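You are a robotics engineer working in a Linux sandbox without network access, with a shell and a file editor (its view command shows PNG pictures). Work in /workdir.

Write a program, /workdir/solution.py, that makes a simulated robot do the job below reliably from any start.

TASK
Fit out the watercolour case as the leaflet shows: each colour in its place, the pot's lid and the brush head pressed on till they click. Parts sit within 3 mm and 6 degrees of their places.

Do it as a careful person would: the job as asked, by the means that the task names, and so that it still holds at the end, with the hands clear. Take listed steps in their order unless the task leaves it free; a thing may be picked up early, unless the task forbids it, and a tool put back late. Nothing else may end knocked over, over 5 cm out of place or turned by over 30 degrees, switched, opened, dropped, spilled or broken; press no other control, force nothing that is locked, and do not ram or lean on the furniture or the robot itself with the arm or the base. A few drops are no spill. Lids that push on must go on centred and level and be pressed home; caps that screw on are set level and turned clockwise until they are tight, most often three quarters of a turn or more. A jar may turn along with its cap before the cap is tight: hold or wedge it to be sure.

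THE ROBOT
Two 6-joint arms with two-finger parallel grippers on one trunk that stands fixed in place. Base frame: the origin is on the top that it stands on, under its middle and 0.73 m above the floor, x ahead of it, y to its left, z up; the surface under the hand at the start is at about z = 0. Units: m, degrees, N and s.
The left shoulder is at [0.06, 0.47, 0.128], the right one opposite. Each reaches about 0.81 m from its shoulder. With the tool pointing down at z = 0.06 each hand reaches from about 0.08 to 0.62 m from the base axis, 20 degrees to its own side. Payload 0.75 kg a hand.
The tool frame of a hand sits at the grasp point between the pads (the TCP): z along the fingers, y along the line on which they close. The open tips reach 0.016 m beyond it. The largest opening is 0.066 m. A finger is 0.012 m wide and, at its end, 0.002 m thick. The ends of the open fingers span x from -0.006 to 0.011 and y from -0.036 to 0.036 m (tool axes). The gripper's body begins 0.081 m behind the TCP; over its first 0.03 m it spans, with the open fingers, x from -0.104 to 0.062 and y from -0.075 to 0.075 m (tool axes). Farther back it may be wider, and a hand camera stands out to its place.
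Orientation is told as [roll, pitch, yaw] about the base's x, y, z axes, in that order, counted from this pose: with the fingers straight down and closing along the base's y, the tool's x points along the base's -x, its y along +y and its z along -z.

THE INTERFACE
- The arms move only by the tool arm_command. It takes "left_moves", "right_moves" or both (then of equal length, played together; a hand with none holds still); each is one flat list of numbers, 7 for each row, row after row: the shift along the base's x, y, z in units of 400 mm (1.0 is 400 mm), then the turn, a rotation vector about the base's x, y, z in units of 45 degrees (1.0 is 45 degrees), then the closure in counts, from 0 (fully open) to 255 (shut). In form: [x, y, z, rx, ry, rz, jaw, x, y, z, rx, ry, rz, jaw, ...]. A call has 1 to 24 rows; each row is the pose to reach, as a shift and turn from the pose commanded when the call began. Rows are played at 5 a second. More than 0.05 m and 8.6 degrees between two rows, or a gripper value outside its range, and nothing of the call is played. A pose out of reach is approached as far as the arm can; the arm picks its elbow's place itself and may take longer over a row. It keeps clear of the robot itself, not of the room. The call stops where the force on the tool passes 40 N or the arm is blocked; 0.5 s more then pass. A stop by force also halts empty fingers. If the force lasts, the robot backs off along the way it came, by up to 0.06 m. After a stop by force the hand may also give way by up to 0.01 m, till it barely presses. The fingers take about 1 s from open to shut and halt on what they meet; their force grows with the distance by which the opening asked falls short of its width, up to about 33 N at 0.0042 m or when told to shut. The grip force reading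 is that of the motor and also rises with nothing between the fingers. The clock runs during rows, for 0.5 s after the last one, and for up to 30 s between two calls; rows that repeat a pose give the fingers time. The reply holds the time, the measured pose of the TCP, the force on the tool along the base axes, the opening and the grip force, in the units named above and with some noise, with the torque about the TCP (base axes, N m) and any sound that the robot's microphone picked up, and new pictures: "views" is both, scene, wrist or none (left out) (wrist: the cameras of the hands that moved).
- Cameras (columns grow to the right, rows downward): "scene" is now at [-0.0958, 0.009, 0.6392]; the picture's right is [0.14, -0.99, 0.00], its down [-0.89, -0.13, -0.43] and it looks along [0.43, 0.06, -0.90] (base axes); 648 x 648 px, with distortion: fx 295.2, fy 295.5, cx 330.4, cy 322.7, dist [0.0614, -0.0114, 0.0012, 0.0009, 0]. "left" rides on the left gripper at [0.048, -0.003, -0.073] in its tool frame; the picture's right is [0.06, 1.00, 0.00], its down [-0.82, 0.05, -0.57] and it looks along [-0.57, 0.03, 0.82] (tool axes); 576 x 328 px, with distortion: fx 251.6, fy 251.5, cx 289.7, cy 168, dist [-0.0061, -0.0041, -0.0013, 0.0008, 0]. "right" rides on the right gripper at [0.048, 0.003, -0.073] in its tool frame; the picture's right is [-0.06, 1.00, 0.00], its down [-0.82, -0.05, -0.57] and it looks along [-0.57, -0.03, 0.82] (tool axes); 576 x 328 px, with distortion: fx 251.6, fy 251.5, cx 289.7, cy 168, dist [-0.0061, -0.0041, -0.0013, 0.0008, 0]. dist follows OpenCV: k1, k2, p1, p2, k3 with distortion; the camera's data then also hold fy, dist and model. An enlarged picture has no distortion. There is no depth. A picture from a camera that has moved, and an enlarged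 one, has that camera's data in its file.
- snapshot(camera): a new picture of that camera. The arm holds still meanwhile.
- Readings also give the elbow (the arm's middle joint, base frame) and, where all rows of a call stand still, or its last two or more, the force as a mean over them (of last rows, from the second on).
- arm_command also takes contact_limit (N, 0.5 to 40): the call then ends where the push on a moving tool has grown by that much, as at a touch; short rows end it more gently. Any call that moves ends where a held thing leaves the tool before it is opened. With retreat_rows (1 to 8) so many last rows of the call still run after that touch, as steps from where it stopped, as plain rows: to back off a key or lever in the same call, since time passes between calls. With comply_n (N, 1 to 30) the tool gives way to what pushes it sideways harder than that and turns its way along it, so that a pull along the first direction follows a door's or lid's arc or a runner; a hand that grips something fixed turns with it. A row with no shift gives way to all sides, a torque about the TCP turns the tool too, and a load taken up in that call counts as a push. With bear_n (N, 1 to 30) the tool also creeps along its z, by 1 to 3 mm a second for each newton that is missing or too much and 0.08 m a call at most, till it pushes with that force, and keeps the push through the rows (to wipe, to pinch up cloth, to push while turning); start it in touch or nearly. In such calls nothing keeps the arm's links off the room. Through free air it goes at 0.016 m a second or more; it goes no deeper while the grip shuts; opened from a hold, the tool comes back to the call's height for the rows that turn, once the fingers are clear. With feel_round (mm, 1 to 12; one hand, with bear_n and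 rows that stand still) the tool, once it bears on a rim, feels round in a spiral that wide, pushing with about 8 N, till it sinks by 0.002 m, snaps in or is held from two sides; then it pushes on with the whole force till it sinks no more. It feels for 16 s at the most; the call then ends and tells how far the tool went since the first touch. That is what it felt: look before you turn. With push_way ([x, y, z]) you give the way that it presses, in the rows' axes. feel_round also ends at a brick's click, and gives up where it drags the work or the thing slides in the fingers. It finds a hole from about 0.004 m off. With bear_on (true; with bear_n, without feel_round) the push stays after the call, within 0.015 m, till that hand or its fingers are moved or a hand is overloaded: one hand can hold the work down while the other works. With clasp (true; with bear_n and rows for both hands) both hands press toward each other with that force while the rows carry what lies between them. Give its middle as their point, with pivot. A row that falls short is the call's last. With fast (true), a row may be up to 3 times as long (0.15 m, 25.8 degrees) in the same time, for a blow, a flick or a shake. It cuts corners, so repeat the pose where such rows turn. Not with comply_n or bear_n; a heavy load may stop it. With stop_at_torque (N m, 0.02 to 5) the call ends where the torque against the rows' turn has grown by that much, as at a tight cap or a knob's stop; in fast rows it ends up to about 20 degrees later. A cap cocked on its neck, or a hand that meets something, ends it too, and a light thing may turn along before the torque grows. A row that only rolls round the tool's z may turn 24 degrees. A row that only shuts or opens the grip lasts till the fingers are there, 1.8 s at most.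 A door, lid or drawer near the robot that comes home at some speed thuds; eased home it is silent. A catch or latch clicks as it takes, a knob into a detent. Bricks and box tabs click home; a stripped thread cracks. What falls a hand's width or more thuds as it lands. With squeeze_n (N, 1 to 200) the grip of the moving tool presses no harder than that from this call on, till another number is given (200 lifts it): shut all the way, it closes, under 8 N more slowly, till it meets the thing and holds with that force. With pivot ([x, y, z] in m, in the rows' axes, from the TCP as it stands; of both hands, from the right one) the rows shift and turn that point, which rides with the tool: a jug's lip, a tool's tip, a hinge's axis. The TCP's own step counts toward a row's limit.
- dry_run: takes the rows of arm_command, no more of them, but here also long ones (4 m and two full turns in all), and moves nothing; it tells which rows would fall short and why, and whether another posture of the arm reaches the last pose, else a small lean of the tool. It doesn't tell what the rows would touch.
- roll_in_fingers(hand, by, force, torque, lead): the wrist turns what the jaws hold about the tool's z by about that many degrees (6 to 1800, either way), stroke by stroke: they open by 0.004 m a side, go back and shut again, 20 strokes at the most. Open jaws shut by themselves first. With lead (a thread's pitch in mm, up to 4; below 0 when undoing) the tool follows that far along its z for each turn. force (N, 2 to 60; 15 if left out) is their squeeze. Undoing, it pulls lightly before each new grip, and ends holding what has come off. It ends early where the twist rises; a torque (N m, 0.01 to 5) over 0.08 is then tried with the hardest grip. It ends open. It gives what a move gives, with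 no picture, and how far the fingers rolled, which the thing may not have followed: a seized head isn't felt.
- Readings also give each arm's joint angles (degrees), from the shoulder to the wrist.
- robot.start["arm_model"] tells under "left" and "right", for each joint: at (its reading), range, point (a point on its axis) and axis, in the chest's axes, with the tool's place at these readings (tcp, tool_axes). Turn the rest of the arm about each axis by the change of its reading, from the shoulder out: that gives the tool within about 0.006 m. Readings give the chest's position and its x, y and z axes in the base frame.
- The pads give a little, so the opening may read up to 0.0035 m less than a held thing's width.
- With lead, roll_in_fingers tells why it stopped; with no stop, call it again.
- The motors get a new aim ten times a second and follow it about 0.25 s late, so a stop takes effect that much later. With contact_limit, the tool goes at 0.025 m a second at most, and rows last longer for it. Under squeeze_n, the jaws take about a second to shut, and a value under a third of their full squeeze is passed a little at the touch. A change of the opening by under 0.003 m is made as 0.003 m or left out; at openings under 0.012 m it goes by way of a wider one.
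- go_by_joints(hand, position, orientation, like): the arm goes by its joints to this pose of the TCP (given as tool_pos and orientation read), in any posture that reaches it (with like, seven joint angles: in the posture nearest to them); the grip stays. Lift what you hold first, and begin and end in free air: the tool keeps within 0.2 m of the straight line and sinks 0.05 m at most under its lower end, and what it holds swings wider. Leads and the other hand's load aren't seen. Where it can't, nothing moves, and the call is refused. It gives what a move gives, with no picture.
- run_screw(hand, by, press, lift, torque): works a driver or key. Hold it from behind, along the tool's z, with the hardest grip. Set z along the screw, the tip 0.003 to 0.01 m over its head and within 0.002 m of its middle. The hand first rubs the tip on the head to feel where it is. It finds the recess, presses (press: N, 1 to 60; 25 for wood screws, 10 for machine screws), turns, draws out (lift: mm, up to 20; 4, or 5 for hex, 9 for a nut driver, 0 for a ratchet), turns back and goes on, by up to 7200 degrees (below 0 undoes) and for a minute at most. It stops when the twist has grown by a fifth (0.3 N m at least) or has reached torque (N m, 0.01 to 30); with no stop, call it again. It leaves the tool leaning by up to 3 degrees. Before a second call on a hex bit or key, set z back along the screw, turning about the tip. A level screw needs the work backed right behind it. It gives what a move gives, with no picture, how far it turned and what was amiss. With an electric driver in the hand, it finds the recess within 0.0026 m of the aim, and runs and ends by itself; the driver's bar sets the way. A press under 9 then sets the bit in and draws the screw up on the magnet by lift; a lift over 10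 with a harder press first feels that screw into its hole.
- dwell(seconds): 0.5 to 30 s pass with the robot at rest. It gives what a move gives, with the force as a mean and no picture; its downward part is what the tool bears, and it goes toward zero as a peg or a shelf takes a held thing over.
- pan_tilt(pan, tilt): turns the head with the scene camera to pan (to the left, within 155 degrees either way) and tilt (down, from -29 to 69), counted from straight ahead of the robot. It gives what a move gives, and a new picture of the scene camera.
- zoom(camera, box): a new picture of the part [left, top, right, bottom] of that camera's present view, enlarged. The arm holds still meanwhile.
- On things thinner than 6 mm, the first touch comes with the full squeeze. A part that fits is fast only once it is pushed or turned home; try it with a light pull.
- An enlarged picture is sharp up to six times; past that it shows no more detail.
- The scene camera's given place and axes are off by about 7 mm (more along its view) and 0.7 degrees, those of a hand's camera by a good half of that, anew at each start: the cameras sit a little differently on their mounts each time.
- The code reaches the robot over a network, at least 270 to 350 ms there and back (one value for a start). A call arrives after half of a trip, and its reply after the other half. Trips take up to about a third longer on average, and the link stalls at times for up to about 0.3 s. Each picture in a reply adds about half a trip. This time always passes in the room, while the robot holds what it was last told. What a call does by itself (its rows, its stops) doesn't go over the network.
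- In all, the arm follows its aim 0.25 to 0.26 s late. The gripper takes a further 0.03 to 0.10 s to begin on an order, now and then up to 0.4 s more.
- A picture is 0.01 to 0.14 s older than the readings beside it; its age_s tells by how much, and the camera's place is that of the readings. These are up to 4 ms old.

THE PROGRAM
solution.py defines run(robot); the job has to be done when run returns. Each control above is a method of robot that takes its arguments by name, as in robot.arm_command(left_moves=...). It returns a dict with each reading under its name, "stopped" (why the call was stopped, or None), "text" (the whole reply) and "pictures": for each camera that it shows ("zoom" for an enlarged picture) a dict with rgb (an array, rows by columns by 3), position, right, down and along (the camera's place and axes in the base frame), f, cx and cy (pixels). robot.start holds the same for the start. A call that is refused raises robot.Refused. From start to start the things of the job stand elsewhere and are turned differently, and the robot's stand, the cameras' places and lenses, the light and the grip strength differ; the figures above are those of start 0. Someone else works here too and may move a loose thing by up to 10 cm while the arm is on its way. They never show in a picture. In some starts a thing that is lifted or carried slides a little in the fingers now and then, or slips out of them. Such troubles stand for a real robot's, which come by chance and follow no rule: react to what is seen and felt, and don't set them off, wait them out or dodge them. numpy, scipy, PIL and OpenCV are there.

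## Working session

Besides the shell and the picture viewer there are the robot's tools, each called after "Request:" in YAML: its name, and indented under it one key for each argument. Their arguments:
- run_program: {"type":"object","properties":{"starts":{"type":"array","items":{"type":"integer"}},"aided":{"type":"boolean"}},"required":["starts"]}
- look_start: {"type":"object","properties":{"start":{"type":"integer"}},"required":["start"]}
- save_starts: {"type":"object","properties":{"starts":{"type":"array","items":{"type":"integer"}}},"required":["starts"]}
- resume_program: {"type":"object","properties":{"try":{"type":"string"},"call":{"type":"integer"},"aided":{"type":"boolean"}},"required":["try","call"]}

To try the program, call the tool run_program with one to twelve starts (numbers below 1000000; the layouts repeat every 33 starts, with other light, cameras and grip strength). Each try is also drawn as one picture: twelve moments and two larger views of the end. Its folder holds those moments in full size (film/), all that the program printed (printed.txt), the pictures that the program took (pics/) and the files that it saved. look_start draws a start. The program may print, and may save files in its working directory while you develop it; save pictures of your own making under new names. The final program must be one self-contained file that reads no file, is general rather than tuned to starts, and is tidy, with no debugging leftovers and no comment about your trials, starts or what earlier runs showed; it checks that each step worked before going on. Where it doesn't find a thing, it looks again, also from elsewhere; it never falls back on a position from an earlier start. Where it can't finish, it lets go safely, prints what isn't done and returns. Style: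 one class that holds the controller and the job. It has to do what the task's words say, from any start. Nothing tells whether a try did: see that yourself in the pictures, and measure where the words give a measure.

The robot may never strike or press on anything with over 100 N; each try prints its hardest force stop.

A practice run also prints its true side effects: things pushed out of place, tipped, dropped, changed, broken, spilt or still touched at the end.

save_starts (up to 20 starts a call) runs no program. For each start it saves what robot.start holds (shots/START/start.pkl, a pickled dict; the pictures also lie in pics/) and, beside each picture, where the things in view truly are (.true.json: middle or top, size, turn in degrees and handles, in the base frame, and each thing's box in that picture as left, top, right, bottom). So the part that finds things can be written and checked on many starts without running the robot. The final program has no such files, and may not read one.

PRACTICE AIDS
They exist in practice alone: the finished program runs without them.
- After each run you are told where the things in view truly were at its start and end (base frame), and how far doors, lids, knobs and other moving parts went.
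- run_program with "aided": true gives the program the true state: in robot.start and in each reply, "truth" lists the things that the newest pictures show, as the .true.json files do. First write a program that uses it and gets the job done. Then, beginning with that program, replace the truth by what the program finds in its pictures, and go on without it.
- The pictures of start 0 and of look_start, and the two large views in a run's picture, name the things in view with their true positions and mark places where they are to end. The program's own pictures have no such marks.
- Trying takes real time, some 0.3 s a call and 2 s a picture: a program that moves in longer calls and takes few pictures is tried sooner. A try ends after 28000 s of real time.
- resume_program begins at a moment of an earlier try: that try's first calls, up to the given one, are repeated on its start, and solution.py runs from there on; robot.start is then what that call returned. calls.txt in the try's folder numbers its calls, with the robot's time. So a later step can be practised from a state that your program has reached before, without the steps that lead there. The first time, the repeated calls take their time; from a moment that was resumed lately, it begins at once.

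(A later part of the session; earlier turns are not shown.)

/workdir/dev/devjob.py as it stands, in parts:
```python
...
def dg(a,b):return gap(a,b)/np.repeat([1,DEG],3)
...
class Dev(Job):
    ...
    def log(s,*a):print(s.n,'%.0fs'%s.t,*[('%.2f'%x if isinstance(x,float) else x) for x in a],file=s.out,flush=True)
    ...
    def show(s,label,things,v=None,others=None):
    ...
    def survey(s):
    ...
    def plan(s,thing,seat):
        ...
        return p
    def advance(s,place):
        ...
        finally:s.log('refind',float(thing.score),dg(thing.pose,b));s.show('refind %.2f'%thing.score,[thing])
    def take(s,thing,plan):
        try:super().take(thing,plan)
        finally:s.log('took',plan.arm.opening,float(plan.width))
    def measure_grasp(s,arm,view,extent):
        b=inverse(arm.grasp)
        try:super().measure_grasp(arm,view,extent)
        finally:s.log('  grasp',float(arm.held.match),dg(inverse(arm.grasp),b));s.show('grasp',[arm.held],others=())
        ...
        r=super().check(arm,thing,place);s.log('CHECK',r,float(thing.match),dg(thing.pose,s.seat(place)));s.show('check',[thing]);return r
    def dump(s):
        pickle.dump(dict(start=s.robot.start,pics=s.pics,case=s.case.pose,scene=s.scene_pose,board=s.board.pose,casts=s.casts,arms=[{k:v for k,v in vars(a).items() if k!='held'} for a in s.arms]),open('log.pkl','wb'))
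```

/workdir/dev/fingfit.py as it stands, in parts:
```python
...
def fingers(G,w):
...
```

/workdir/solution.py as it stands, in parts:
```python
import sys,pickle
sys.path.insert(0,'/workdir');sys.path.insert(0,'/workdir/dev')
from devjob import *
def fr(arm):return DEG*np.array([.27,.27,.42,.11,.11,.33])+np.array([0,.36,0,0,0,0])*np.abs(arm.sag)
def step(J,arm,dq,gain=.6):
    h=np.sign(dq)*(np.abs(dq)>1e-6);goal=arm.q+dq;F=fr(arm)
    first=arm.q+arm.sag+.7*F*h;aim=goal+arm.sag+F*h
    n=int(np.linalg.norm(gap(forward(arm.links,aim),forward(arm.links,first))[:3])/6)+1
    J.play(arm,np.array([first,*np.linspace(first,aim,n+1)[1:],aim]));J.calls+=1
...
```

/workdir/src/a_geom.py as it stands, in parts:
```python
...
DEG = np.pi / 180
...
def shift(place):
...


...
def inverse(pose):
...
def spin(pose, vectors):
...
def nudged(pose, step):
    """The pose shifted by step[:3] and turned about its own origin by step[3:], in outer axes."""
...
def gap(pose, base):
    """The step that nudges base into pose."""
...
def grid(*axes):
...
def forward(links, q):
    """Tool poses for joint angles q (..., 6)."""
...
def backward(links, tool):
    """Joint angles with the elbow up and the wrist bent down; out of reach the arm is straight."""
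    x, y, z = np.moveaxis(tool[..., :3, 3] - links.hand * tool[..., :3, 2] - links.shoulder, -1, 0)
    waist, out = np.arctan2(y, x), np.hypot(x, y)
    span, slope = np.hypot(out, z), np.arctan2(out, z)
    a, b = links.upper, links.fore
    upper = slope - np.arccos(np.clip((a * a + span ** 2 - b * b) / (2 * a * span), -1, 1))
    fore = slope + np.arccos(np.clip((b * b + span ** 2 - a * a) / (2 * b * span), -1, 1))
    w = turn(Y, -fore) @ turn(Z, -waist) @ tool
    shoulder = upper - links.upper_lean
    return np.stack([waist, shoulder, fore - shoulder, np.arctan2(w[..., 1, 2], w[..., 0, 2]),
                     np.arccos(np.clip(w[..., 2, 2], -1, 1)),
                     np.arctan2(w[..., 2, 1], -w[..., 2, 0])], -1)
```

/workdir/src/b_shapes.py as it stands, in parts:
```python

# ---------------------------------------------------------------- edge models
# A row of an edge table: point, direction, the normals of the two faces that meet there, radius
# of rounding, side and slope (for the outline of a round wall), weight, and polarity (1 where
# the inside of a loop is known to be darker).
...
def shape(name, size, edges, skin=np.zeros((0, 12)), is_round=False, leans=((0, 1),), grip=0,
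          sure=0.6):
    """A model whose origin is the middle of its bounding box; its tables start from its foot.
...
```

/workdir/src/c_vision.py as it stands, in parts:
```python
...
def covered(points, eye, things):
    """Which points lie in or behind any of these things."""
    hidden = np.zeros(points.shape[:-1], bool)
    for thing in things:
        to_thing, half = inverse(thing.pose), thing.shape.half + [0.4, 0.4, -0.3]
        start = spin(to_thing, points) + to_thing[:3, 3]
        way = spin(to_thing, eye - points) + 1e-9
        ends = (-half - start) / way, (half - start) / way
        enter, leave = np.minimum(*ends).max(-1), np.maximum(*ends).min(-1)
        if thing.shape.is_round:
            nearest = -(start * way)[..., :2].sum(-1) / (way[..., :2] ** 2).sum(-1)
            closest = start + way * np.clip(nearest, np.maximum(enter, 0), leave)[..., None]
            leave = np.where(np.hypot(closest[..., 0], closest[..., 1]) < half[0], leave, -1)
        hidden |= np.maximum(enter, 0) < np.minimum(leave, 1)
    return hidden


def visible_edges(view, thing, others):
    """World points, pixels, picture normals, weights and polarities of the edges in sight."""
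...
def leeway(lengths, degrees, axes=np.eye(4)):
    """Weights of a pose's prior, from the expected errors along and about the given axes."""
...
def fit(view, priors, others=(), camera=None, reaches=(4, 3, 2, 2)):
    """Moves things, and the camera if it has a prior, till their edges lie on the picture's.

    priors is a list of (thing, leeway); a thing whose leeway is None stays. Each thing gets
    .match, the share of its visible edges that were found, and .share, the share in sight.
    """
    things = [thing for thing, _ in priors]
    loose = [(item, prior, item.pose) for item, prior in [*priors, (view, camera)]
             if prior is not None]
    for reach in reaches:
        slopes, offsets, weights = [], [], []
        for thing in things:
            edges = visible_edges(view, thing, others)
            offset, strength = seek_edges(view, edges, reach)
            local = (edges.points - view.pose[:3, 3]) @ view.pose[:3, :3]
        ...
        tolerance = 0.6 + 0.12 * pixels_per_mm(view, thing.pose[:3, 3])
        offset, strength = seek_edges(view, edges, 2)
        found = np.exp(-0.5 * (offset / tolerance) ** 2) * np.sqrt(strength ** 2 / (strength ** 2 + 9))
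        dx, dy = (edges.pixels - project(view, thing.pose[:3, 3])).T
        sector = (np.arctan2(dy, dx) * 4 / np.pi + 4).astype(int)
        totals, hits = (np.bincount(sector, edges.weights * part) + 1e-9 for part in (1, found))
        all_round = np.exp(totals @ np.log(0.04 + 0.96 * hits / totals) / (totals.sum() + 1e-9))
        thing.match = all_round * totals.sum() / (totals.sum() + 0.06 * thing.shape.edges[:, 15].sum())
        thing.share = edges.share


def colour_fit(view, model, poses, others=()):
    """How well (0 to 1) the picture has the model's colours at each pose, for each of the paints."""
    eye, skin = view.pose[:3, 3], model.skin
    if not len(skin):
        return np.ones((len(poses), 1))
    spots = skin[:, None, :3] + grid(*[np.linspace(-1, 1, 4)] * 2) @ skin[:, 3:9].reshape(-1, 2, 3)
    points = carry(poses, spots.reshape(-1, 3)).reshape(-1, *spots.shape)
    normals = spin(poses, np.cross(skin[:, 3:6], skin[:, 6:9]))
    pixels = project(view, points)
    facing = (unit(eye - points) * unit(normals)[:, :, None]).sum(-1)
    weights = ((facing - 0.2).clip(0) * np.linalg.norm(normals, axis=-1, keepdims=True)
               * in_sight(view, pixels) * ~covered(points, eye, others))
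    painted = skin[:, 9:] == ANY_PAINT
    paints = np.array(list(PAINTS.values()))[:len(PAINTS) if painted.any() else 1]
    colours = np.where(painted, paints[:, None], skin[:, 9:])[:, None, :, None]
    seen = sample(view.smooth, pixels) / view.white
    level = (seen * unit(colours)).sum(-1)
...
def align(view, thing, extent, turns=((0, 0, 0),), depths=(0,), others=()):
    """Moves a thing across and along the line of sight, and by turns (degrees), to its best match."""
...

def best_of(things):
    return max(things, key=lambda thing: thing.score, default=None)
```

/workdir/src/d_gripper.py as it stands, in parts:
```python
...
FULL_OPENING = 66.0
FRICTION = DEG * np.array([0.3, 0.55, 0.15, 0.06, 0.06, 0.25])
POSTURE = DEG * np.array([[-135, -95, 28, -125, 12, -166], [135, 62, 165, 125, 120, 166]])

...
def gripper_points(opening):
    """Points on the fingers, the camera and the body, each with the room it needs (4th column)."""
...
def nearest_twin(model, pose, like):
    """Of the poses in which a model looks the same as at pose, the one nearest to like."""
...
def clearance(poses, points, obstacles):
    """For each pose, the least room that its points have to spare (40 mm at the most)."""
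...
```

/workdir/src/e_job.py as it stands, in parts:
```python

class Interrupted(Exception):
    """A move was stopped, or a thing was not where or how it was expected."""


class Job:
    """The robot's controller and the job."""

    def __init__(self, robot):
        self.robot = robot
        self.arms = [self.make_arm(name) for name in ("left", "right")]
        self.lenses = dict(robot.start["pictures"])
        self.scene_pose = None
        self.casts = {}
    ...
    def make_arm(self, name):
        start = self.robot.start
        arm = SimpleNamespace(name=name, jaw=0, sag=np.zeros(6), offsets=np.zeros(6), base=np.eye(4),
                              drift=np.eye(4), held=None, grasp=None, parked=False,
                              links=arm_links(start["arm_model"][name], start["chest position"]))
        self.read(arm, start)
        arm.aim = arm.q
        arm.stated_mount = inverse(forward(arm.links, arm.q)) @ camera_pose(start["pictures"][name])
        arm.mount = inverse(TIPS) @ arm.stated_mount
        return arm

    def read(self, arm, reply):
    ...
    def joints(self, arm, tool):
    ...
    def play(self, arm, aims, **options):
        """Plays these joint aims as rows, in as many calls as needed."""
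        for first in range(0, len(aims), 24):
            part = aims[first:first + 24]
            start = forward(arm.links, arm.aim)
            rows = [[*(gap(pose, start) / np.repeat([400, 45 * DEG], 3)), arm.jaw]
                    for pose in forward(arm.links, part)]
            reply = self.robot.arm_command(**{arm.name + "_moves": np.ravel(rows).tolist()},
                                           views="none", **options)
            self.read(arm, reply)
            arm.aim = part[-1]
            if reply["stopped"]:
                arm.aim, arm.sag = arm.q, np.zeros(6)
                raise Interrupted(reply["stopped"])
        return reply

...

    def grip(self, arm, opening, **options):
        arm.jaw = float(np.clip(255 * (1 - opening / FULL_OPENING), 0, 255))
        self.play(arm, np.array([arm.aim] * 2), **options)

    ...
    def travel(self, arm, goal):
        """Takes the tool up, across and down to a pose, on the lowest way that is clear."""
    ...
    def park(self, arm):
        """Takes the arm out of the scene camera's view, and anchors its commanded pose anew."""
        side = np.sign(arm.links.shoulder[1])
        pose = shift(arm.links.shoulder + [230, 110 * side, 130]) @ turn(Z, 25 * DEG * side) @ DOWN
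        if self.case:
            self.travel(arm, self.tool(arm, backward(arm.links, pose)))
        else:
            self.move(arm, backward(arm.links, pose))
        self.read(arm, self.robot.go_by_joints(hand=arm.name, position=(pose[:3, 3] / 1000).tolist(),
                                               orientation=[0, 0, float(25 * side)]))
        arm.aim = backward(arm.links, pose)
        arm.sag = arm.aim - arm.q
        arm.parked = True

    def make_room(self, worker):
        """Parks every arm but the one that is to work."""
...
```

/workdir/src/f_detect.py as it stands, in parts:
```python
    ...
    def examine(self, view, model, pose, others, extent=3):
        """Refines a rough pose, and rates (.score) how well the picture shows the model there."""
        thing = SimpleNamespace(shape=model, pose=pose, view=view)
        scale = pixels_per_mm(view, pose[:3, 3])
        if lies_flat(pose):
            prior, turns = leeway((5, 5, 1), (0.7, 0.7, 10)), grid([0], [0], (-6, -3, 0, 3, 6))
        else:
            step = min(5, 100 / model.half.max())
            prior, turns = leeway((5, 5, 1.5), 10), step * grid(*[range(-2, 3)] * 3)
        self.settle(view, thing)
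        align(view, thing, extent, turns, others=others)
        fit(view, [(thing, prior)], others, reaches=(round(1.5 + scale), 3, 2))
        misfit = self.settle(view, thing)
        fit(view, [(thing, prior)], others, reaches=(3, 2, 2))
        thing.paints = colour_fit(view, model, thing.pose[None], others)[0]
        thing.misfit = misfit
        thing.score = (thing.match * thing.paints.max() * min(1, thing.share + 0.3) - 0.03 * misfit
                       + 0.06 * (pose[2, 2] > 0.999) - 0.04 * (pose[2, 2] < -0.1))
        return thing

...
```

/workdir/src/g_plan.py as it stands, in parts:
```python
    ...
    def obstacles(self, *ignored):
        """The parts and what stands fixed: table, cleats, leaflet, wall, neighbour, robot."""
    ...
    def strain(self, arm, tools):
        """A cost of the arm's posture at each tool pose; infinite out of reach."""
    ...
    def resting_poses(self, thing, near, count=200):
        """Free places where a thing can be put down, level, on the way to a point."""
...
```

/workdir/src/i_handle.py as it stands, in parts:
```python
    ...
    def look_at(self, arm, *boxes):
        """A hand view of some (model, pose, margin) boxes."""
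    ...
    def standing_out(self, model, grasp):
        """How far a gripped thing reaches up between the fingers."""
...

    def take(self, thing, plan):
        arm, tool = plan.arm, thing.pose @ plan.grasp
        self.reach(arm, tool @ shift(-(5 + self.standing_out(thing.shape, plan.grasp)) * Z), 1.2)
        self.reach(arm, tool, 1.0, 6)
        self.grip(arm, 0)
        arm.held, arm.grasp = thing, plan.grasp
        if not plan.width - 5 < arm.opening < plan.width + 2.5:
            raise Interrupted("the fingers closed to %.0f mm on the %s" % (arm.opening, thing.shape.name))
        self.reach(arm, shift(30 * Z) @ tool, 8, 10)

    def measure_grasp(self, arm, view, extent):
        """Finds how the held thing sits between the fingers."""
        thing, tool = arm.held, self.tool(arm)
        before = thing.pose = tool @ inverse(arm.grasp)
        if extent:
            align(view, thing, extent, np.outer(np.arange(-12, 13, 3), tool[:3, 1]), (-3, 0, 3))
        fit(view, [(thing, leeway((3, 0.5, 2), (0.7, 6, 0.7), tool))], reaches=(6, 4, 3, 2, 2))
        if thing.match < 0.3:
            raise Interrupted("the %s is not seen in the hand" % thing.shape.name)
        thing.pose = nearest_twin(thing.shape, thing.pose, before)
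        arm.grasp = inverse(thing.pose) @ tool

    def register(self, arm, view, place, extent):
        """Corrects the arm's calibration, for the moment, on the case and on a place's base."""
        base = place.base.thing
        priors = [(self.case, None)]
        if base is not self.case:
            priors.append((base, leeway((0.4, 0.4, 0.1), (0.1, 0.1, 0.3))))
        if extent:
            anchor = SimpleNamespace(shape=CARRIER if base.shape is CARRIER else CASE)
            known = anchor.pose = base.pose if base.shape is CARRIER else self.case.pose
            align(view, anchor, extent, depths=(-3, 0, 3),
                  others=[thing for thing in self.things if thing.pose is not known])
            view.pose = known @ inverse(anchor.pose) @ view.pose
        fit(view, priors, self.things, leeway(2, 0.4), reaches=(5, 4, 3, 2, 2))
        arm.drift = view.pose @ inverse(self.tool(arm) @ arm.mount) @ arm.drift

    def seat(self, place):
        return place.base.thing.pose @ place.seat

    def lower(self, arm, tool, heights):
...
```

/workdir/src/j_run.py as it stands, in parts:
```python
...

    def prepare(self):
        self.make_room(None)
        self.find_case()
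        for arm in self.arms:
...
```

```bash
cd /workdir && python3 - <<'EOF'
import re
def sub(path,a,b,count=1):
    s=open(path).read();assert a in s,(path,a);open(path,'w').write(s.replace(a,b) if count==0 else s.replace(a,b,count))
def between(path,a,b,new):
    s=open(path).read();i=s.index(a);j=s.index(b,i) if b else len(s);open(path,'w').write(s[:i]+new+s[j:])
open('dev/ed.py','w').write('''def sub(path,a,b,count=1):
    path='/workdir/'+path;s=open(path).read();assert a in s,(path,a);open(path,'w').write(s.replace(a,b) if count==0 else s.replace(a,b,count))
def between(path,a,b,new):
    path='/workdir/'+path;s=open(path).read();i=s.index(a);j=s.index(b,i) if b else len(s);open(path,'w').write(s[:i]+new+s[j:])
''')
sub('src/a_geom.py','''

# ---------------------------------------------------------------- edge models''' if False else '''                     np.arctan2(w[..., 2, 1], -w[..., 2, 0])], -1)
''','''                     np.arctan2(w[..., 2, 1], -w[..., 2, 0])], -1)


def lead(q, heading):
    """How far the aims must lie ahead of the soft joints: for weight, and for friction."""
    upper, fore = np.sin(q[1]), np.sin(q[1] + q[2])
    sag = np.array([0, 1.05 * upper + 0.78 * fore, 0.6 * fore, 0, 0, 0])
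    friction = np.array([0.27, 0.27 + 0.36 * abs(sag[1]), 0.42, 0.11, 0.11, 0.33])
    return DEG * (friction * heading - sag)


def thrifty_step(slopes, error):
    """A joint step against a weighted error; as every move scatters, it moves few joints."""
    choices = slopes * grid(*[(0, 1)] * 6)[1:, None]
    steps = np.linalg.pinv(choices, 1e-9) @ error
    scatter = choices * DEG * np.array([0.09, 0.12, 0.16, 0.08, 0.1, 0.12])
    return steps[np.argmin(((steps @ slopes.T - error) ** 2).sum(1) + (scatter ** 2).sum((1, 2)))]
''')
sub('src/d_gripper.py','FRICTION = DEG * np.array([0.3, 0.55, 0.15, 0.06, 0.06, 0.25])\n','')
between('src/e_job.py','class Interrupted','class Job','')
for f in 'e_job f_detect g_plan h_calibrate i_handle j_run'.split():
    s=open(f'src/{f}.py').read();open(f'src/{f}.py','w').write(s.replace('Interrupted','RuntimeError'))
sub('src/e_job.py','''jaw=0, sag=np.zeros(6), offsets=np.zeros(6), base=np.eye(4),
                              drift=np.eye(4), held=None, grasp=None, parked=False,''','''jaw=0, bias=np.zeros(6), offsets=np.zeros(6), base=np.eye(4),
                              drift=np.eye(4), held=None, grasp=None, parked=False, anchored=False,''')
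between('src/e_job.py','            if reply["stopped"]:','    def grip(','''            if reply["stopped"] or "bear_n" in options:
                arm.aim, arm.anchored = arm.q, False
            if reply["stopped"] and "bear_n" not in options:
                raise RuntimeError(reply["stopped"])
        return reply

    def move(self, arm, path, pace=40, free=True):
        """Moves through these joint angles at pace mm a row; in free air, it learns the aims' bias."""
        path, aims = np.vstack([arm.q, path]), [arm.aim]
        for start, goal in zip(path, path[1:]):
            heading = np.sign(goal - start) * (np.abs(goal - start) > 1e-6)
            for q, share, step in ((start, 0.7, 40), (goal, 1, pace)):
                aim = q + lead(q, share * heading) + arm.bias
                poses = forward(arm.links, np.linspace(aims[-1], aim, 9))
                steps = np.array([gap(a, b) for a, b in zip(poses, poses[1:])]).reshape(8, 2, 3)
                count = int(8 * (np.linalg.norm(steps, axis=2) / [step, 8 * DEG]).max()) + 1
                aims += [*np.linspace(aims[-1], aim, count + 1)[1:]]
        self.play(arm, np.array([*aims[1:], aim]))
        if free and arm.anchored:
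            arm.bias = arm.bias + 0.4 * np.clip(goal - arm.q, -DEG, DEG) * np.abs(heading)
        elif free:
            arm.aim, arm.bias = arm.q + lead(arm.q, heading), np.zeros(6)
            arm.anchored = np.abs(goal - start).max() > 3 * DEG

    def reach(self, arm, pose, tolerance=1.0, pace=12, tries=10):
        """Moves the tool straight to a pose, till it, or the foot of what it holds, is there."""
        size, foot = 30, np.eye(4)
        if arm.held:
            size = max(size, arm.held.shape.half[0])
            foot = inverse(arm.grasp) @ shift(-arm.held.shape.half[2] * Z)
        weights = np.array([1, 1, 0.35, 40, 40, size])
        for _ in range(tries):
            start = self.tool(arm)
            way, error = gap(pose, start), weights * gap(pose @ foot, start @ foot)
            if np.linalg.norm(error) < tolerance:
                break
            if np.linalg.norm(error) < 2.5:
                slopes = [gap(near @ foot, start @ foot) for near in self.tool(arm, arm.q + 1e-4 * np.eye(6))]
                path = arm.q + thrifty_step((weights * slopes).T / 1e-4, error)
            else:
                shares = np.linspace(0, 1, 2 + int(np.linalg.norm(way[:3]) / 40))[1:]
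                path = self.joints(arm, np.array([nudged(start, share * way) for share in shares]))
            self.move(arm, path, pace)

''')
between('src/e_job.py','        self.read(arm, self.robot.go_by_joints','        arm.parked = True','')
sub('src/e_job.py',"view, and anchors its commanded pose anew.","view.")
# fit returns its evidence; best of several starts
sub('src/c_vision.py','''    for thing in things:
        edges = visible_edges(view, thing, others)
        tolerance''','''    evidence = 0
    for thing in things:
        edges = visible_edges(view, thing, others)
        tolerance''')
sub('src/c_vision.py','''        thing.share = edges.share
''','''        thing.share = edges.share
        evidence += hits.sum()
    return evidence


def fit_best(view, item, starts, priors, others=(), camera=None):
    """Fits with an item (a thing or the view) at each of several starts, and keeps the best."""
    items = [view] + [thing for thing, _ in priors]
    prior = next(prior for other, prior in [*priors, (view, camera)] if other is item)
    expected, poses, results = item.pose, [other.pose for other in items], []
    for start in starts:
        for other, pose in zip(items, poses):
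            other.pose = start if other is item else pose
        evidence = fit(view, priors, others, camera, (5, 4, 3, 2, 2))
        surprise = np.log1p(np.sum((prior @ gap(item.pose, expected)) ** 2) / 4)
        results.append((evidence - 3 * surprise, [dict(vars(other)) for other in items]))
    for other, state in zip(items, max(results, key=lambda result: result[0])[1]):
        vars(other).update(state)
''')
sub('src/c_vision.py','''    .match, the share of its visible edges that were found, and .share, the share in sight.
''','''    .match, the share of its visible edges that were found, and .share, the share in sight.
    Returns the summed weight of the edges found.
''')
sub('src/c_vision.py','\n\n\n\ndef best_of','\n\n\ndef best_of')
sub('src/f_detect.py','        thing.misfit = misfit\n','')
between('src/i_handle.py','    def take(',None,'''    def take(self, thing, plan):
        """Grips a thing and lifts it."""
        arm, tool = plan.arm, thing.pose @ plan.grasp
        self.reach(arm, tool @ shift(-(5 + self.standing_out(thing.shape, plan.grasp)) * Z), 1.3)
        self.reach(arm, tool, 1.0, 6, 4)
        self.move(arm, arm.q)
        self.grip(arm, 0)
        off = gap(inverse(self.tool(arm)) @ thing.pose, inverse(plan.grasp))
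        arm.held, arm.grasp = thing, inverse(nudged(inverse(plan.grasp), off * [1, 0, 1, 0, 1, 0]))
        if not plan.width - 5 < arm.opening < plan.width + 2.5:
            raise RuntimeError("the fingers closed to %.0f mm on the %s" % (arm.opening, thing.shape.name))
        self.reach(arm, shift(30 * Z) @ self.tool(arm), 5, 10)

    def measure_grasp(self, arm):
        """Finds how the held thing sits between the fingers."""
        thing = arm.held
        view = self.look_at(arm, (thing.shape, self.tool(arm) @ inverse(arm.grasp), 12))
        tool = self.tool(arm)
        before = thing.pose = tool @ inverse(arm.grasp)
        align(view, thing, 8, np.outer(np.arange(-15, 16, 3), tool[:3, 1]), (-6, -3, 0, 3, 6))
        starts = [thing.pose, *shift(spin(tool, grid((-1.5, 0, 1.5), [0], (-1.5, 0, 1.5)))) @ before]
        thing.pose = before
        fit_best(view, thing, starts, [(thing, leeway((1.5, 0.5, 1), (0.7, 3, 0.7), tool))])
        if thing.match < 0.3:
            raise RuntimeError("the %s is not seen in the hand" % thing.shape.name)
        thing.pose = nearest_twin(thing.shape, thing.pose, before)
        arm.grasp = inverse(thing.pose) @ tool

    def register(self, arm, place):
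        """Corrects the arm's calibration, for the moment, on what the hand camera shows around a place."""
        base = place.base.thing
        view = self.look_at(arm, (place.shape, self.seat(place), 45))
        if arm.held:
            arm.held.pose = self.tool(arm) @ inverse(arm.grasp)
        priors = [(self.case, None)]
        if base is not self.case:
            priors.append((base, leeway((0.4, 0.4, 0.1), (0.1, 0.1, 0.3))))
        latest, view.pose = view.pose, inverse(arm.drift) @ view.pose
        starts = [latest, *shift(grid((-1.6, 0, 1.6), (-1.6, 0, 1.6), [0])) @ view.pose]
        fit_best(view, view, starts, priors, self.things, leeway(1.2, 0.25))
        arm.drift = view.pose @ inverse(latest) @ arm.drift

    def seat(self, place):
        return place.base.thing.pose @ place.seat

    def lower(self, arm, goal, height):
        """Lowers the held thing, as far as it goes, to a height above a pose; returns its height."""
        self.move(arm, self.joints(arm, shift(height * Z) @ goal @ arm.grasp), 2.5, free=False)
        return self.height(arm, goal)

    def height(self, arm, goal):
        return (self.tool(arm) @ inverse(arm.grasp) - goal)[2, 3]

    def bear(self, arm, force, rows=5, **options):
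        """Presses straight down with a force; tells whether something clicked."""
        reply = self.play(arm, np.array([arm.aim] * rows), bear_n=force, push_way=[0, 0, -1], **options)
        return "click" in reply["text"]

    def let_go(self, arm):
        thing, width = arm.held, arm.opening
        self.move(arm, arm.q, free=False)
        thing.pose, arm.held = self.tool(arm) @ inverse(arm.grasp), None
        self.grip(arm, width + 9)
        back = self.standing_out(thing.shape, arm.grasp)
        self.reach(arm, self.tool(arm) @ shift(-(back + 6) * Z), 3, 8, 2)
        self.reach(arm, self.tool(arm) @ shift(-30 * Z), 5, 20, 2)

    def put_down(self, arm, goal):
        """Sets the held thing down on a free spot."""
        self.travel(arm, shift(18 * Z) @ goal @ arm.grasp)
        self.measure_grasp(arm)
        self.reach(arm, shift(6 * Z) @ goal @ arm.grasp, 1.5)
        for height in (-3, -6, -9):
            if self.lower(arm, goal, height) > height + 2:
                break
        thing = arm.held
        self.let_go(arm)
        thing.pose = shift((goal - thing.pose)[2, 3] * Z) @ thing.pose

    def aim_at(self, arm, place, goal):
        """Looks at the held thing and at its place; returns the pose that it is to have there."""
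        self.measure_grasp(arm)
        self.register(arm, place)
        return nearest_twin(place.shape, self.seat(place), goal)

    def put_in(self, arm, goal, place):
        """Puts the held thing into its place, by what the hand camera shows of both."""
        self.travel(arm, shift((place.depth + 20) * Z) @ goal @ arm.grasp)
        goal = self.aim_at(arm, place, goal)
        self.reach(arm, shift((place.depth + 5) * Z) @ goal @ arm.grasp, 1.2)
        for attempt in range(4):
            goal = self.aim_at(arm, place, goal)
            self.reach(arm, shift((place.depth + 2.8) * Z) @ goal @ arm.grasp, 0.55)
            height = self.lower(arm, goal, place.depth - 6)
            if attempt and height > place.depth - 2.2:
                self.bear(arm, 10, feel_round=3)
                height = self.height(arm, goal)
            if height < place.depth - 2.2:
                break
            self.reach(arm, shift(5 * Z) @ self.tool(arm), 1.2, tries=2)
        for height in np.arange(place.depth - 10, -6, -4):
            if self.lower(arm, goal, height) > height + 4:
                break
        if place.press:
            self.bear(arm, place.press, 12)
        self.let_go(arm)

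    def check(self, arm, thing, place):
        """Measures a thing that was put in, and tells whether it sits in its place."""
        self.register(arm, place)
        view = self.look_at(arm, (thing.shape, self.seat(place), 15))
        released = thing.pose
        align(view, thing, 4, others=self.things)
        starts = [thing.pose, released, nearest_twin(thing.shape, self.seat(place), released)]
        thing.pose = released
        fit_best(view, thing, starts, [(thing, leeway(2, 5))], self.things)
        thing.pose = nearest_twin(thing.shape, thing.pose, self.seat(place))
        off = gap(thing.pose, self.seat(place))
        return thing.match > 0.4 and np.linalg.norm(off[:2]) < 2.2 and off[2] < 2 and np.linalg.norm(off[3:]) < 4 * DEG
''')
sub('src/j_run.py','''    def prepare(self):''','''    def recover(self):
        """Frees the hands after a step went wrong, and looks at everything anew."""
        for arm in self.arms:
            if not arm.parked:
                if arm.held and arm.opening > 5:
                    self.reach(arm, shift(25 * Z) @ self.tool(arm), 5, 8, 2)
                    arm.held.pose = self.tool(arm) @ inverse(arm.grasp)
                    self.put_down(arm, self.plan_rest(arm))
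                arm.held = None
                self.grip(arm, min(arm.opening + 9, FULL_OPENING))
                self.reach(arm, shift(40 * Z) @ self.tool(arm), 5, 8, 2)
        self.survey()

    def run(self):
        self.prepare()
        for place in self.places:
            for _ in range(6):
                if place.base.thing and not place.thing:
                    try:
                        self.advance(place)
                    except RuntimeError as trouble:
                        self.note(trouble)
                        self.recover()
        self.make_room(None)

    def note(self, trouble):
        print("Trying again:", trouble)

    def prepare(self):''')
open('src/g_plan.py','a').write('''
    def plan_rest(self, arm):
        """A free spot nearby where the arm can put down what it holds."""
        poses, costs = self.resting_poses(arm.held, arm.held.pose[:3, 3])
        tools = poses @ arm.grasp
        room = clearance(tools, gripper_points(arm.opening + 9), self.obstacles(arm.held))
        return poses[np.argmin(costs + self.strain(arm, tools).clip(0, 99) + 30 * (1 - room).clip(0))]
''')
# dev
between('dev/devjob.py','    def measure_grasp(','    def dump(','''    def measure_grasp(s,arm):
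        b=inverse(arm.grasp)
        try:super().measure_grasp(arm)
        finally:s.log('  grasp',float(arm.held.match),dg(inverse(arm.grasp),b));s.show('grasp',[arm.held],others=())
    def register(s,arm,place):
        b=arm.drift;bp=place.base.thing.pose;super().register(arm,place);base=place.base.thing;T=s.tool(arm)
        s.log('  reg',float(s.case.match),float(base.match),dg(T,inverse(arm.drift)@T),*(['base',dg(base.pose,bp)[[0,1,5]]] if base is not s.case else []))
        s.show('register',[s.case]+[base]*(base is not s.case)+[arm.held]*bool(arm.held))
    def lower(s,arm,goal,height):
        s.goal=goal;a=dg(s.tool(arm)@inverse(arm.grasp),goal);r=super().lower(arm,goal,height)
        s.log('  lower',float(height),a[[0,1,2,5]],'->',dg(s.tool(arm)@inverse(arm.grasp),goal),'f',arm.force.round());return r
    def bear(s,arm,force,rows=5,**k):
        t=s.t;r=super().bear(arm,force,rows,**k)
        s.log('  BEAR',force,k,'%.0fs'%(s.t-t),dg(s.tool(arm)@inverse(arm.grasp),s.goal),'f',arm.force.round(),[v for kk,v in s.reply.items() if 'since' in kk],s.reply['stopped']);return r
    def let_go(s,arm):
        super().let_go(arm)
    def note(s,trouble):s.log('TROUBLE',trouble)
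    def check(s,arm,thing,place):
        r=super().check(arm,thing,place);s.log('CHECK',place.name,r,float(thing.match),dg(thing.pose,s.seat(place)));s.show('check',[thing]);return r
''')
open('solution.py','w').write('''import sys
sys.path.insert(0,'/workdir');sys.path.insert(0,'/workdir/dev')
from devjob import *
def run(robot):
    J=Dev(robot)
    try:J.run()
    finally:J.dump()
''')
EOF
./build.sh && python3 -c "import main" && echo ok
```

```text
ok
```

Request:
run_program:
  starts: [1]
  aided: true

```text
start 1: the program crashed; ended at 5899 s after 2615 calls; force stops 1, the hardest at 45 N; side effects: pb sponge is still touched; picture: runs/023_start1/film.png
truly, at the start (base frame, m): pan carrier middle [0.471, -0.199, 0.018], turned 82.0 degrees; pan carrier middle [0.405, -0.183, 0.018], turned -90.0 degrees; yellow paint pan middle [0.34, 0.5, 0.015], turned -145.0 degrees; orange paint pan middle [0.205, 0.328, 0.019], turned 159.0 degrees; red paint pan middle [0.539, 0.415, 0.007], turned 172.0 degrees; pink paint pan middle [0.242, 0.513, 0.007], turned 30.0 degrees; purple paint pan middle [0.389, 0.467, 0.019], turned 173.0 degrees; blue paint pan middle [0.389, 0.349, 0.019], turned -96.0 degrees; teal paint pan middle [0.221, 0.396, 0.019], turned 170.0 degrees; green paint pan middle [0.291, 0.453, 0.019], turned 76.0 degrees; beige paint pan middle [0.324, 0.26, 0.019], turned 42.0 degrees; brown paint pan middle [0.435, 0.471, 0.019], turned 10.0 degrees; grey paint pan middle [0.49, 0.406, 0.019], turned 25.0 degrees; black paint pan middle [0.163, 0.222, 0.007], turned 93.0 degrees; mixing dish middle [0.32, -0.135, 0.021], turned -169.0 degrees; blotting block middle [0.206, 0.141, 0.023], turned -31.0 degrees
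truly, at the end (base frame, m): pan carrier middle [0.36, 0.12, 0.039], turned 91.0 degrees; pan carrier middle [0.419, 0.12, 0.039], turned -89.0 degrees; yellow paint pan middle [0.341, 0.504, 0.014], turned -141.0 degrees; orange paint pan middle [0.418, 0.159, 0.047], turned 91.0 degrees; red paint pan middle [0.421, 0.127, 0.052], turned 91.0 degrees; pink paint pan middle [0.402, 0.275, 0.019], turned -151.0 degrees; purple paint pan middle [0.419, 0.081, 0.047], turned -88.0 degrees; blue paint pan middle [0.42, 0.055, 0.047], turned 91.0 degrees; teal paint pan middle [0.359, 0.184, 0.047], turned 91.0 degrees; green paint pan middle [0.359, 0.158, 0.047], turned 91.0 degrees; beige paint pan middle [0.325, 0.259, 0.019], turned 42.0 degrees; brown paint pan middle [0.221, 0.035, 0.019], turned -7.0 degrees; grey paint pan middle [0.366, 0.076, 0.052], turned -89.0 degrees; black paint pan middle [0.361, 0.055, 0.047], turned 90.0 degrees; blotting block middle [0.16, 0.11, 0.011], turned -73.0 degrees; water pot middle [0.318, -0.231, 0.036], turned -153.0 degrees
Traceback (most recent call last):
  File "/workdir/main.py", line 1466, in run
    self.advance(place)
    ~~~~~~~~~~~~^^^^^^^
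  File "/workdir/dev/devjob.py", line 39, in advance
    s.tag=place.name;return super().advance(place)
                            ~~~~~~~~~~~~~~~^^^^^^^
  File "/workdir/main.py", line 1438, in advance
    self.take(thing, plan)
    ~~~~~~~~~^^^^^^^^^^^^^
  File "/workdir/dev/devjob.py", line 45, in take
    try:super().take(thing,plan)
        ~~~~~~~~~~~~^^^^^^^^^^^^
  File "/workdir/main.py", line 1307, in take
    raise RuntimeError("the fingers closed to %.0f mm on the %s" % (arm.opening, thing.shape.name))
RuntimeError: the fingers closed to 21 mm on the block

During handling of the above exception, another exception occurred:

Traceback (most recent call last):
  File "solution.py", line 6, in run
    try:J.run()
        ~~~~~^^
  File "/workdir/main.py", line 1469, in run
    self.recover()
    ~~~~~~~~~~~~^^
  File "/workdir/main.py", line 1454, in recover
    self.put_down(arm, self.plan_rest(arm))
    ~~~~~~~~~~~~~^^^^^^^^^^^^^^^^^^^^^^^^^^
  File "/workdir/main.py", line 1373, in put_down
    self.let_go(arm)
    ~~~~~~~~~~~^^^^^
  File "/workdir/dev/devjob.py", line 62, in let_go
    super().let_go(arm)
    ~~~~~~~~~~~~~~^^^^^
  File "/workdir/main.py", line 1361, in let_go
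    self.reach(arm, self.tool(arm) @ shift(-(back + 6) * Z), 3, 8, 2)
    ~~~~~~~~~~^^^^^^^^^^^^^^^^^^^^^^^^^^^^^^^^^^^^^^^^^^^^^^^^^^^^^^^
  File "/workdir/main.py", line 811, in reach
    self.move(arm, path, pace)
    ~~~~~~~~~^^^^^^^^^^^^^^^^^
  File "/workdir/main.py", line 786, in move
    self.play(arm, np.array([*aims[1:], aim]))
    ~~~~~~~~~^^^^^^^^^^^^^^^^^^^^^^^^^^^^^^^^^
  File "/workdir/main.py", line 772, in play
    raise RuntimeError(reply["stopped"])
RuntimeError: stopped in row 1 (left hand): the held thing left the tool; the commanded pose is now the measured one
```

```bash
cd /workdir && wc runs/023_start1/log.txt && sed -n 1,95p runs/023_start1/log.txt | sed 's/  */ /g; s/\[ /[/g; s/ \]/]/g' | cut -c1-170
```

```text
  804 10167 55461 runs/023_start1/log.txt
16 110s survey [('stand', 0.55), ('handle', 0.61), ('pan', 0.65), ('pan', 0.64)] missing []
16 110s == plan far carrier right stage 8.26 lean [0. 0.] [408. -191. 18.] [168. -5. 6.]
17 144s refind 0.79 [2.17 -2.03 -2.1 -0.16 0.03 -0.09]
17 156s took 37.60 38.00
17 158s STOPPED stopped in row 7 (right hand): the held thing left the tool; the commanded pose is now the measured one
17 158s TROUBLE stopped in row 7 (right hand): the held thing left the tool; the commanded pose is now the measured one
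17 169s survey [('stand', 0.54), ('handle', 0.6), ('pan', 0.65), ('pan', 0.62)] missing []
17 169s == plan far carrier right stage 8.30 lean [0. 0.] [391. -173. 18.] [162. -13. 6.]
18 203s refind 0.80 [2.18 -2.05 -2.01 -0.2 0. -0.13]
18 213s took 37.60 38.00
19 217s grasp 0.59 [-0.67 -0.2 0.86 -0.12 -0.14 0.16]
19 222s lower -3.00 [-0.07 -0.82 5.23 -0.03] -> [-0.4 0.19 -1.49 0.11 0.13 -0.03] f [-0. 1. 6.]
19 224s lower -6.00 [-0.4 0.19 -1.49 -0.03] -> [-0.25 0.77 -1.7 0.34 -0.03 -0.13] f [1. 2. 11.]
19 229s == plan far carrier left final 2.45 lean [0. 0.] [161. -13. 6.] [427. 112. 35.]
20 242s refind 0.76 [1.39 -0.28 -1.11 -0.19 -0.17 0.19]
20 255s took 37.60 38.00
21 259s grasp 0.66 [1.83 0.03 -0.74 -0. 0.11 -0.02]
22 259s reg 0.44 0.44 [0.06 -0.53 -0.51 -0.06 -0.02 0.02]
23 264s grasp 0.68 [-0.03 0. -0.02 -0. 0.03 -0.03]
24 264s reg 0.48 0.48 [0.15 -0.6 -0.7 -0.08 0.02 0.03]
24 282s lower -1.30 [-0.14 -0.44 8.41 0.01] -> [-0.96 -1.63 3.32 -0.32 -0.12 -0.35] f [2. -3. 10.]
25 284s grasp 0.67 [0.09 0.03 -0.06 -0.03 -1.31 -0.02]
26 284s reg 0.46 0.46 [0.37 0.13 -0.57 -0.2 0.08 -0.03]
26 302s lower -1.30 [-0.74 -0.24 8.06 0.01] -> [-0.2 -1.17 3.4 -0.31 -0.24 -0.02] f [-6. 6. 6.]
26 319s BEAR 10 {'feel_round': 3} 17s [-0.18 -1.78 1.68 0.24 -0.52 1.65] f [-3. 3. 10.] [[0.0004, -0.0008, -0.0018]] None
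26 321s lower -5.30 [-0.18 -1.78 1.68 1.65] -> [0.18 -3.8 1.46 -1.31 -0.74 -0.23] f [2. -2. 12.]
27 329s reg 0.54 0.54 [0.06 -0.3 -0.27 -0.01 0.03 0.03]
28 329s CHECK far carrier False 0.75 [0.4 -6.36 2.94 -1.5 -0.32 0.]
28 329s == plan far carrier left final 2.62 lean [2. 0.] [427. 106. 38.] [427. 112. 35.]
29 333s refind 0.81 [0.08 0.63 1.07 0.34 -0.07 -0.02]
29 345s STOPPED stopped in row 6 (left hand): the held thing left the tool; the commanded pose is now the measured one
29 345s took 0.00 38.00
29 345s TROUBLE stopped in row 6 (left hand): the held thing left the tool; the commanded pose is now the measured one
29 355s survey [('stand', 0.54), ('pan', 0.65), ('pan', 0.64)] missing []
29 355s == plan far carrier left final 2.43 lean [1. 0.] [425. 105. 41.] [427. 112. 35.]
30 388s refind 0.81 [2.13 1.3 -1.31 -0.11 0.06 -0.26]
30 400s took 37.60 38.00
31 402s grasp 0.68 [1.07 0.04 -0.04 -0.02 -0.54 0.06]
32 402s reg 0.42 0.42 [-0.12 -0.22 -0.51 -0.02 -0.02 0.06]
33 405s grasp 0.69 [-0.41 0.02 0.19 -0.01 0.12 -0.01]
34 405s reg 0.45 0.45 [0.07 -0.63 -0.84 -0.08 -0.02 0.04]
34 422s lower -1.30 [0.66 -0.46 7.62 -0.06] -> [0.91 -0.92 5. -0.28 -0.27 -0.15] f [2. -2. 14.]
35 425s grasp 0.68 [-0.04 0.01 0. 0.01 0.05 -0.02]
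36 425s reg 0.47 0.47 [-0.05 -0.36 -0.46 -0.04 0.03 0.05]
36 437s lower -1.30 [0.17 0.1 8.61 0.07] -> [2.15 -1.74 5.32 -0.39 -0.5 0.06] f [3. -3. 12.]
36 454s BEAR 10 {'feel_round': 3} 17s [-0.88 2.21 1. -1.06 -0.75 -0.62] f [1. -1. 9.] [[-0.0035, 0.004, -0.0045]] None
36 456s lower -5.30 [-0.88 2.21 1. -0.62] -> [-0.01 0.87 0.61 0.23 -0.06 -0.72] f [-12. 12. 7.]
37 462s reg 0.54 0.54 [-0.25 -0.49 -0.43 -0.06 0.09 0.08]
38 462s CHECK far carrier True 0.75 [0.53 -0.55 0.71 -0.21 -0.01 0.03]
38 462s == plan near carrier right final 8.81 lean [30. 30.] [474. -208. 18.] [367. 113. 35.]
39 473s refind 0.69 [-3.79 -26.23 -1.95 -0.64 0.13 -0.03]
39 473s == plan near carrier right stage 8.43 lean [1. 0.] [470. -235. 16.] [164. -6. 6.]
40 486s refind 0.77 [5.17 23.14 -0.01 0.42 0.06 -0.11]
40 486s == plan near carrier right stage 8.72 lean [0. 0.] [475. -211. 16.] [156. -44. 6.]
41 492s refind 0.78 [-0.02 0.05 0.13 -0.03 0.05 0.05]
41 502s took 37.60 38.00
42 507s grasp 0.57 [-0.57 -0.17 1.27 -0.13 -0.51 0.36]
42 512s lower -3.00 [0.17 -0.2 4.9 0.26] -> [-0.21 0.13 -1.4 -0.08 -0.06 0.06] f [1. -0. 7.]
42 513s lower -6.00 [-0.21 0.13 -1.4 0.06] -> [-0.21 0.26 -1.41 0.02 -0.07 0.06] f [-1. -5. 8.]
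42 520s == plan near carrier left final 2.35 lean [0. 0.] [155. -44. 6.] [367. 113. 35.]
43 532s refind 0.47 [0. 0. 0. 0. 0. 0.]
43 532s TROUBLE the carrier is not where it was
43 543s survey [('stand', 0.54), ('pan', 0.64), ('pan', 0.62)] missing []
43 543s == plan near carrier right stage 9.34 lean [16. 15.] [118. -101. 7.] [163. 11. 6.]
44 578s refind 0.77 [0.53 2.53 -1.47 -0.14 -0.19 -0.11]
44 590s took 37.60 38.00
45 595s grasp 0.62 [-0.09 -0.08 0.43 -0.09 -0.53 0.03]
45 599s lower -3.00 [-0.13 -0.09 5.98 -0.04] -> [-0.09 0.47 -1.53 -0.13 0.03 -0.14] f [-1. 0. 3.]
45 601s lower -6.00 [-0.09 0.47 -1.53 -0.14] -> [-0.08 1.49 -1.87 0.28 0.01 -0.17] f [0. 0. 8.]
45 607s == plan near carrier left final 2.03 lean [0. 0.] [163. 12. 6.] [367. 113. 35.]
46 619s refind 0.76 [1.71 -1.66 -1.21 -0.27 -0.03 -0.07]
46 633s took 37.60 38.00
47 637s grasp 0.66 [0.84 0.01 -0.42 -0.06 -0.52 -0.15]
48 637s reg 0.55 0.55 [-0.37 -0.23 -0.63 0.05 0.02 -0.]
49 642s grasp 0.68 [0.27 0.03 -0.14 -0.06 -0.05 -0.02]
50 642s reg 0.55 0.55 [-0.17 -0.36 -0.84 0.05 0.01 0.]
50 659s lower -1.30 [1.21 -1.76 7.71 0.01] -> [2.02 -2.13 5.47 -0.53 -0.24 0.09] f [3. -3. 11.]
51 661s grasp 0.68 [0.23 0.01 -0.34 -0.05 0.47 -0.]
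52 661s reg 0.53 0.53 [-0.17 -0.29 -0.67 0.07 -0.02 0.02]
52 668s lower -1.30 [-0.15 0.07 6.63 -0.08] -> [0.97 -0.98 5.9 -0.13 -0.43 0.01] f [1. -1. 13.]
52 685s BEAR 10 {'feel_round': 3} 17s [-1.29 2.78 0.72 -2.61 -1.55 -0.35] f [2. -1. 10.] [[-0.003, 0.0041, -0.0049]] None
52 687s lower -5.30 [-1.29 2.78 0.72 -0.35] -> [-3.09 3.81 0.57 0.29 0.35 0.05] f [-3. 8. 6.]
53 696s reg 0.61 0.61 [1.23 -1.32 -1. 0.08 -0.2 -0.1]
54 696s CHECK near carrier True 0.73 [-0.24 0.67 0.94 -0.05 -0.29 0.09]
54 696s == plan yellow left final 2.81 lean [26. 8.] [349. 491. 18.] [428. 177. 44.]
55 706s refind 0.41 [0. 0. 0. 0. 0. 0.]
55 706s TROUBLE the pan is not where it was
55 716s survey [('stand', 0.55), ('handle', 0.59), ('pan', 0.65), ('pan', 0.63)] missing []
55 716s == plan yellow left final 2.80 lean [25. 8.] [350. 492. 17.] [428. 177. 44.]
56 748s refind 0.39 [0. 0. 0. 0. 0. 0.]
56 748s TROUBLE the pan is not where it was
56 757s survey [('stand', 0.55), ('pan', 0.65), ('pan', 0.61)] missing []
56 757s == plan yellow left final 2.79 lean [25. 8.] [350. 492. 17.] [428. 177. 44.]
57 788s refind 0.39 [0. 0. 0. 0. 0. 0.]
57 788s TROUBLE the pan is not where it was
```

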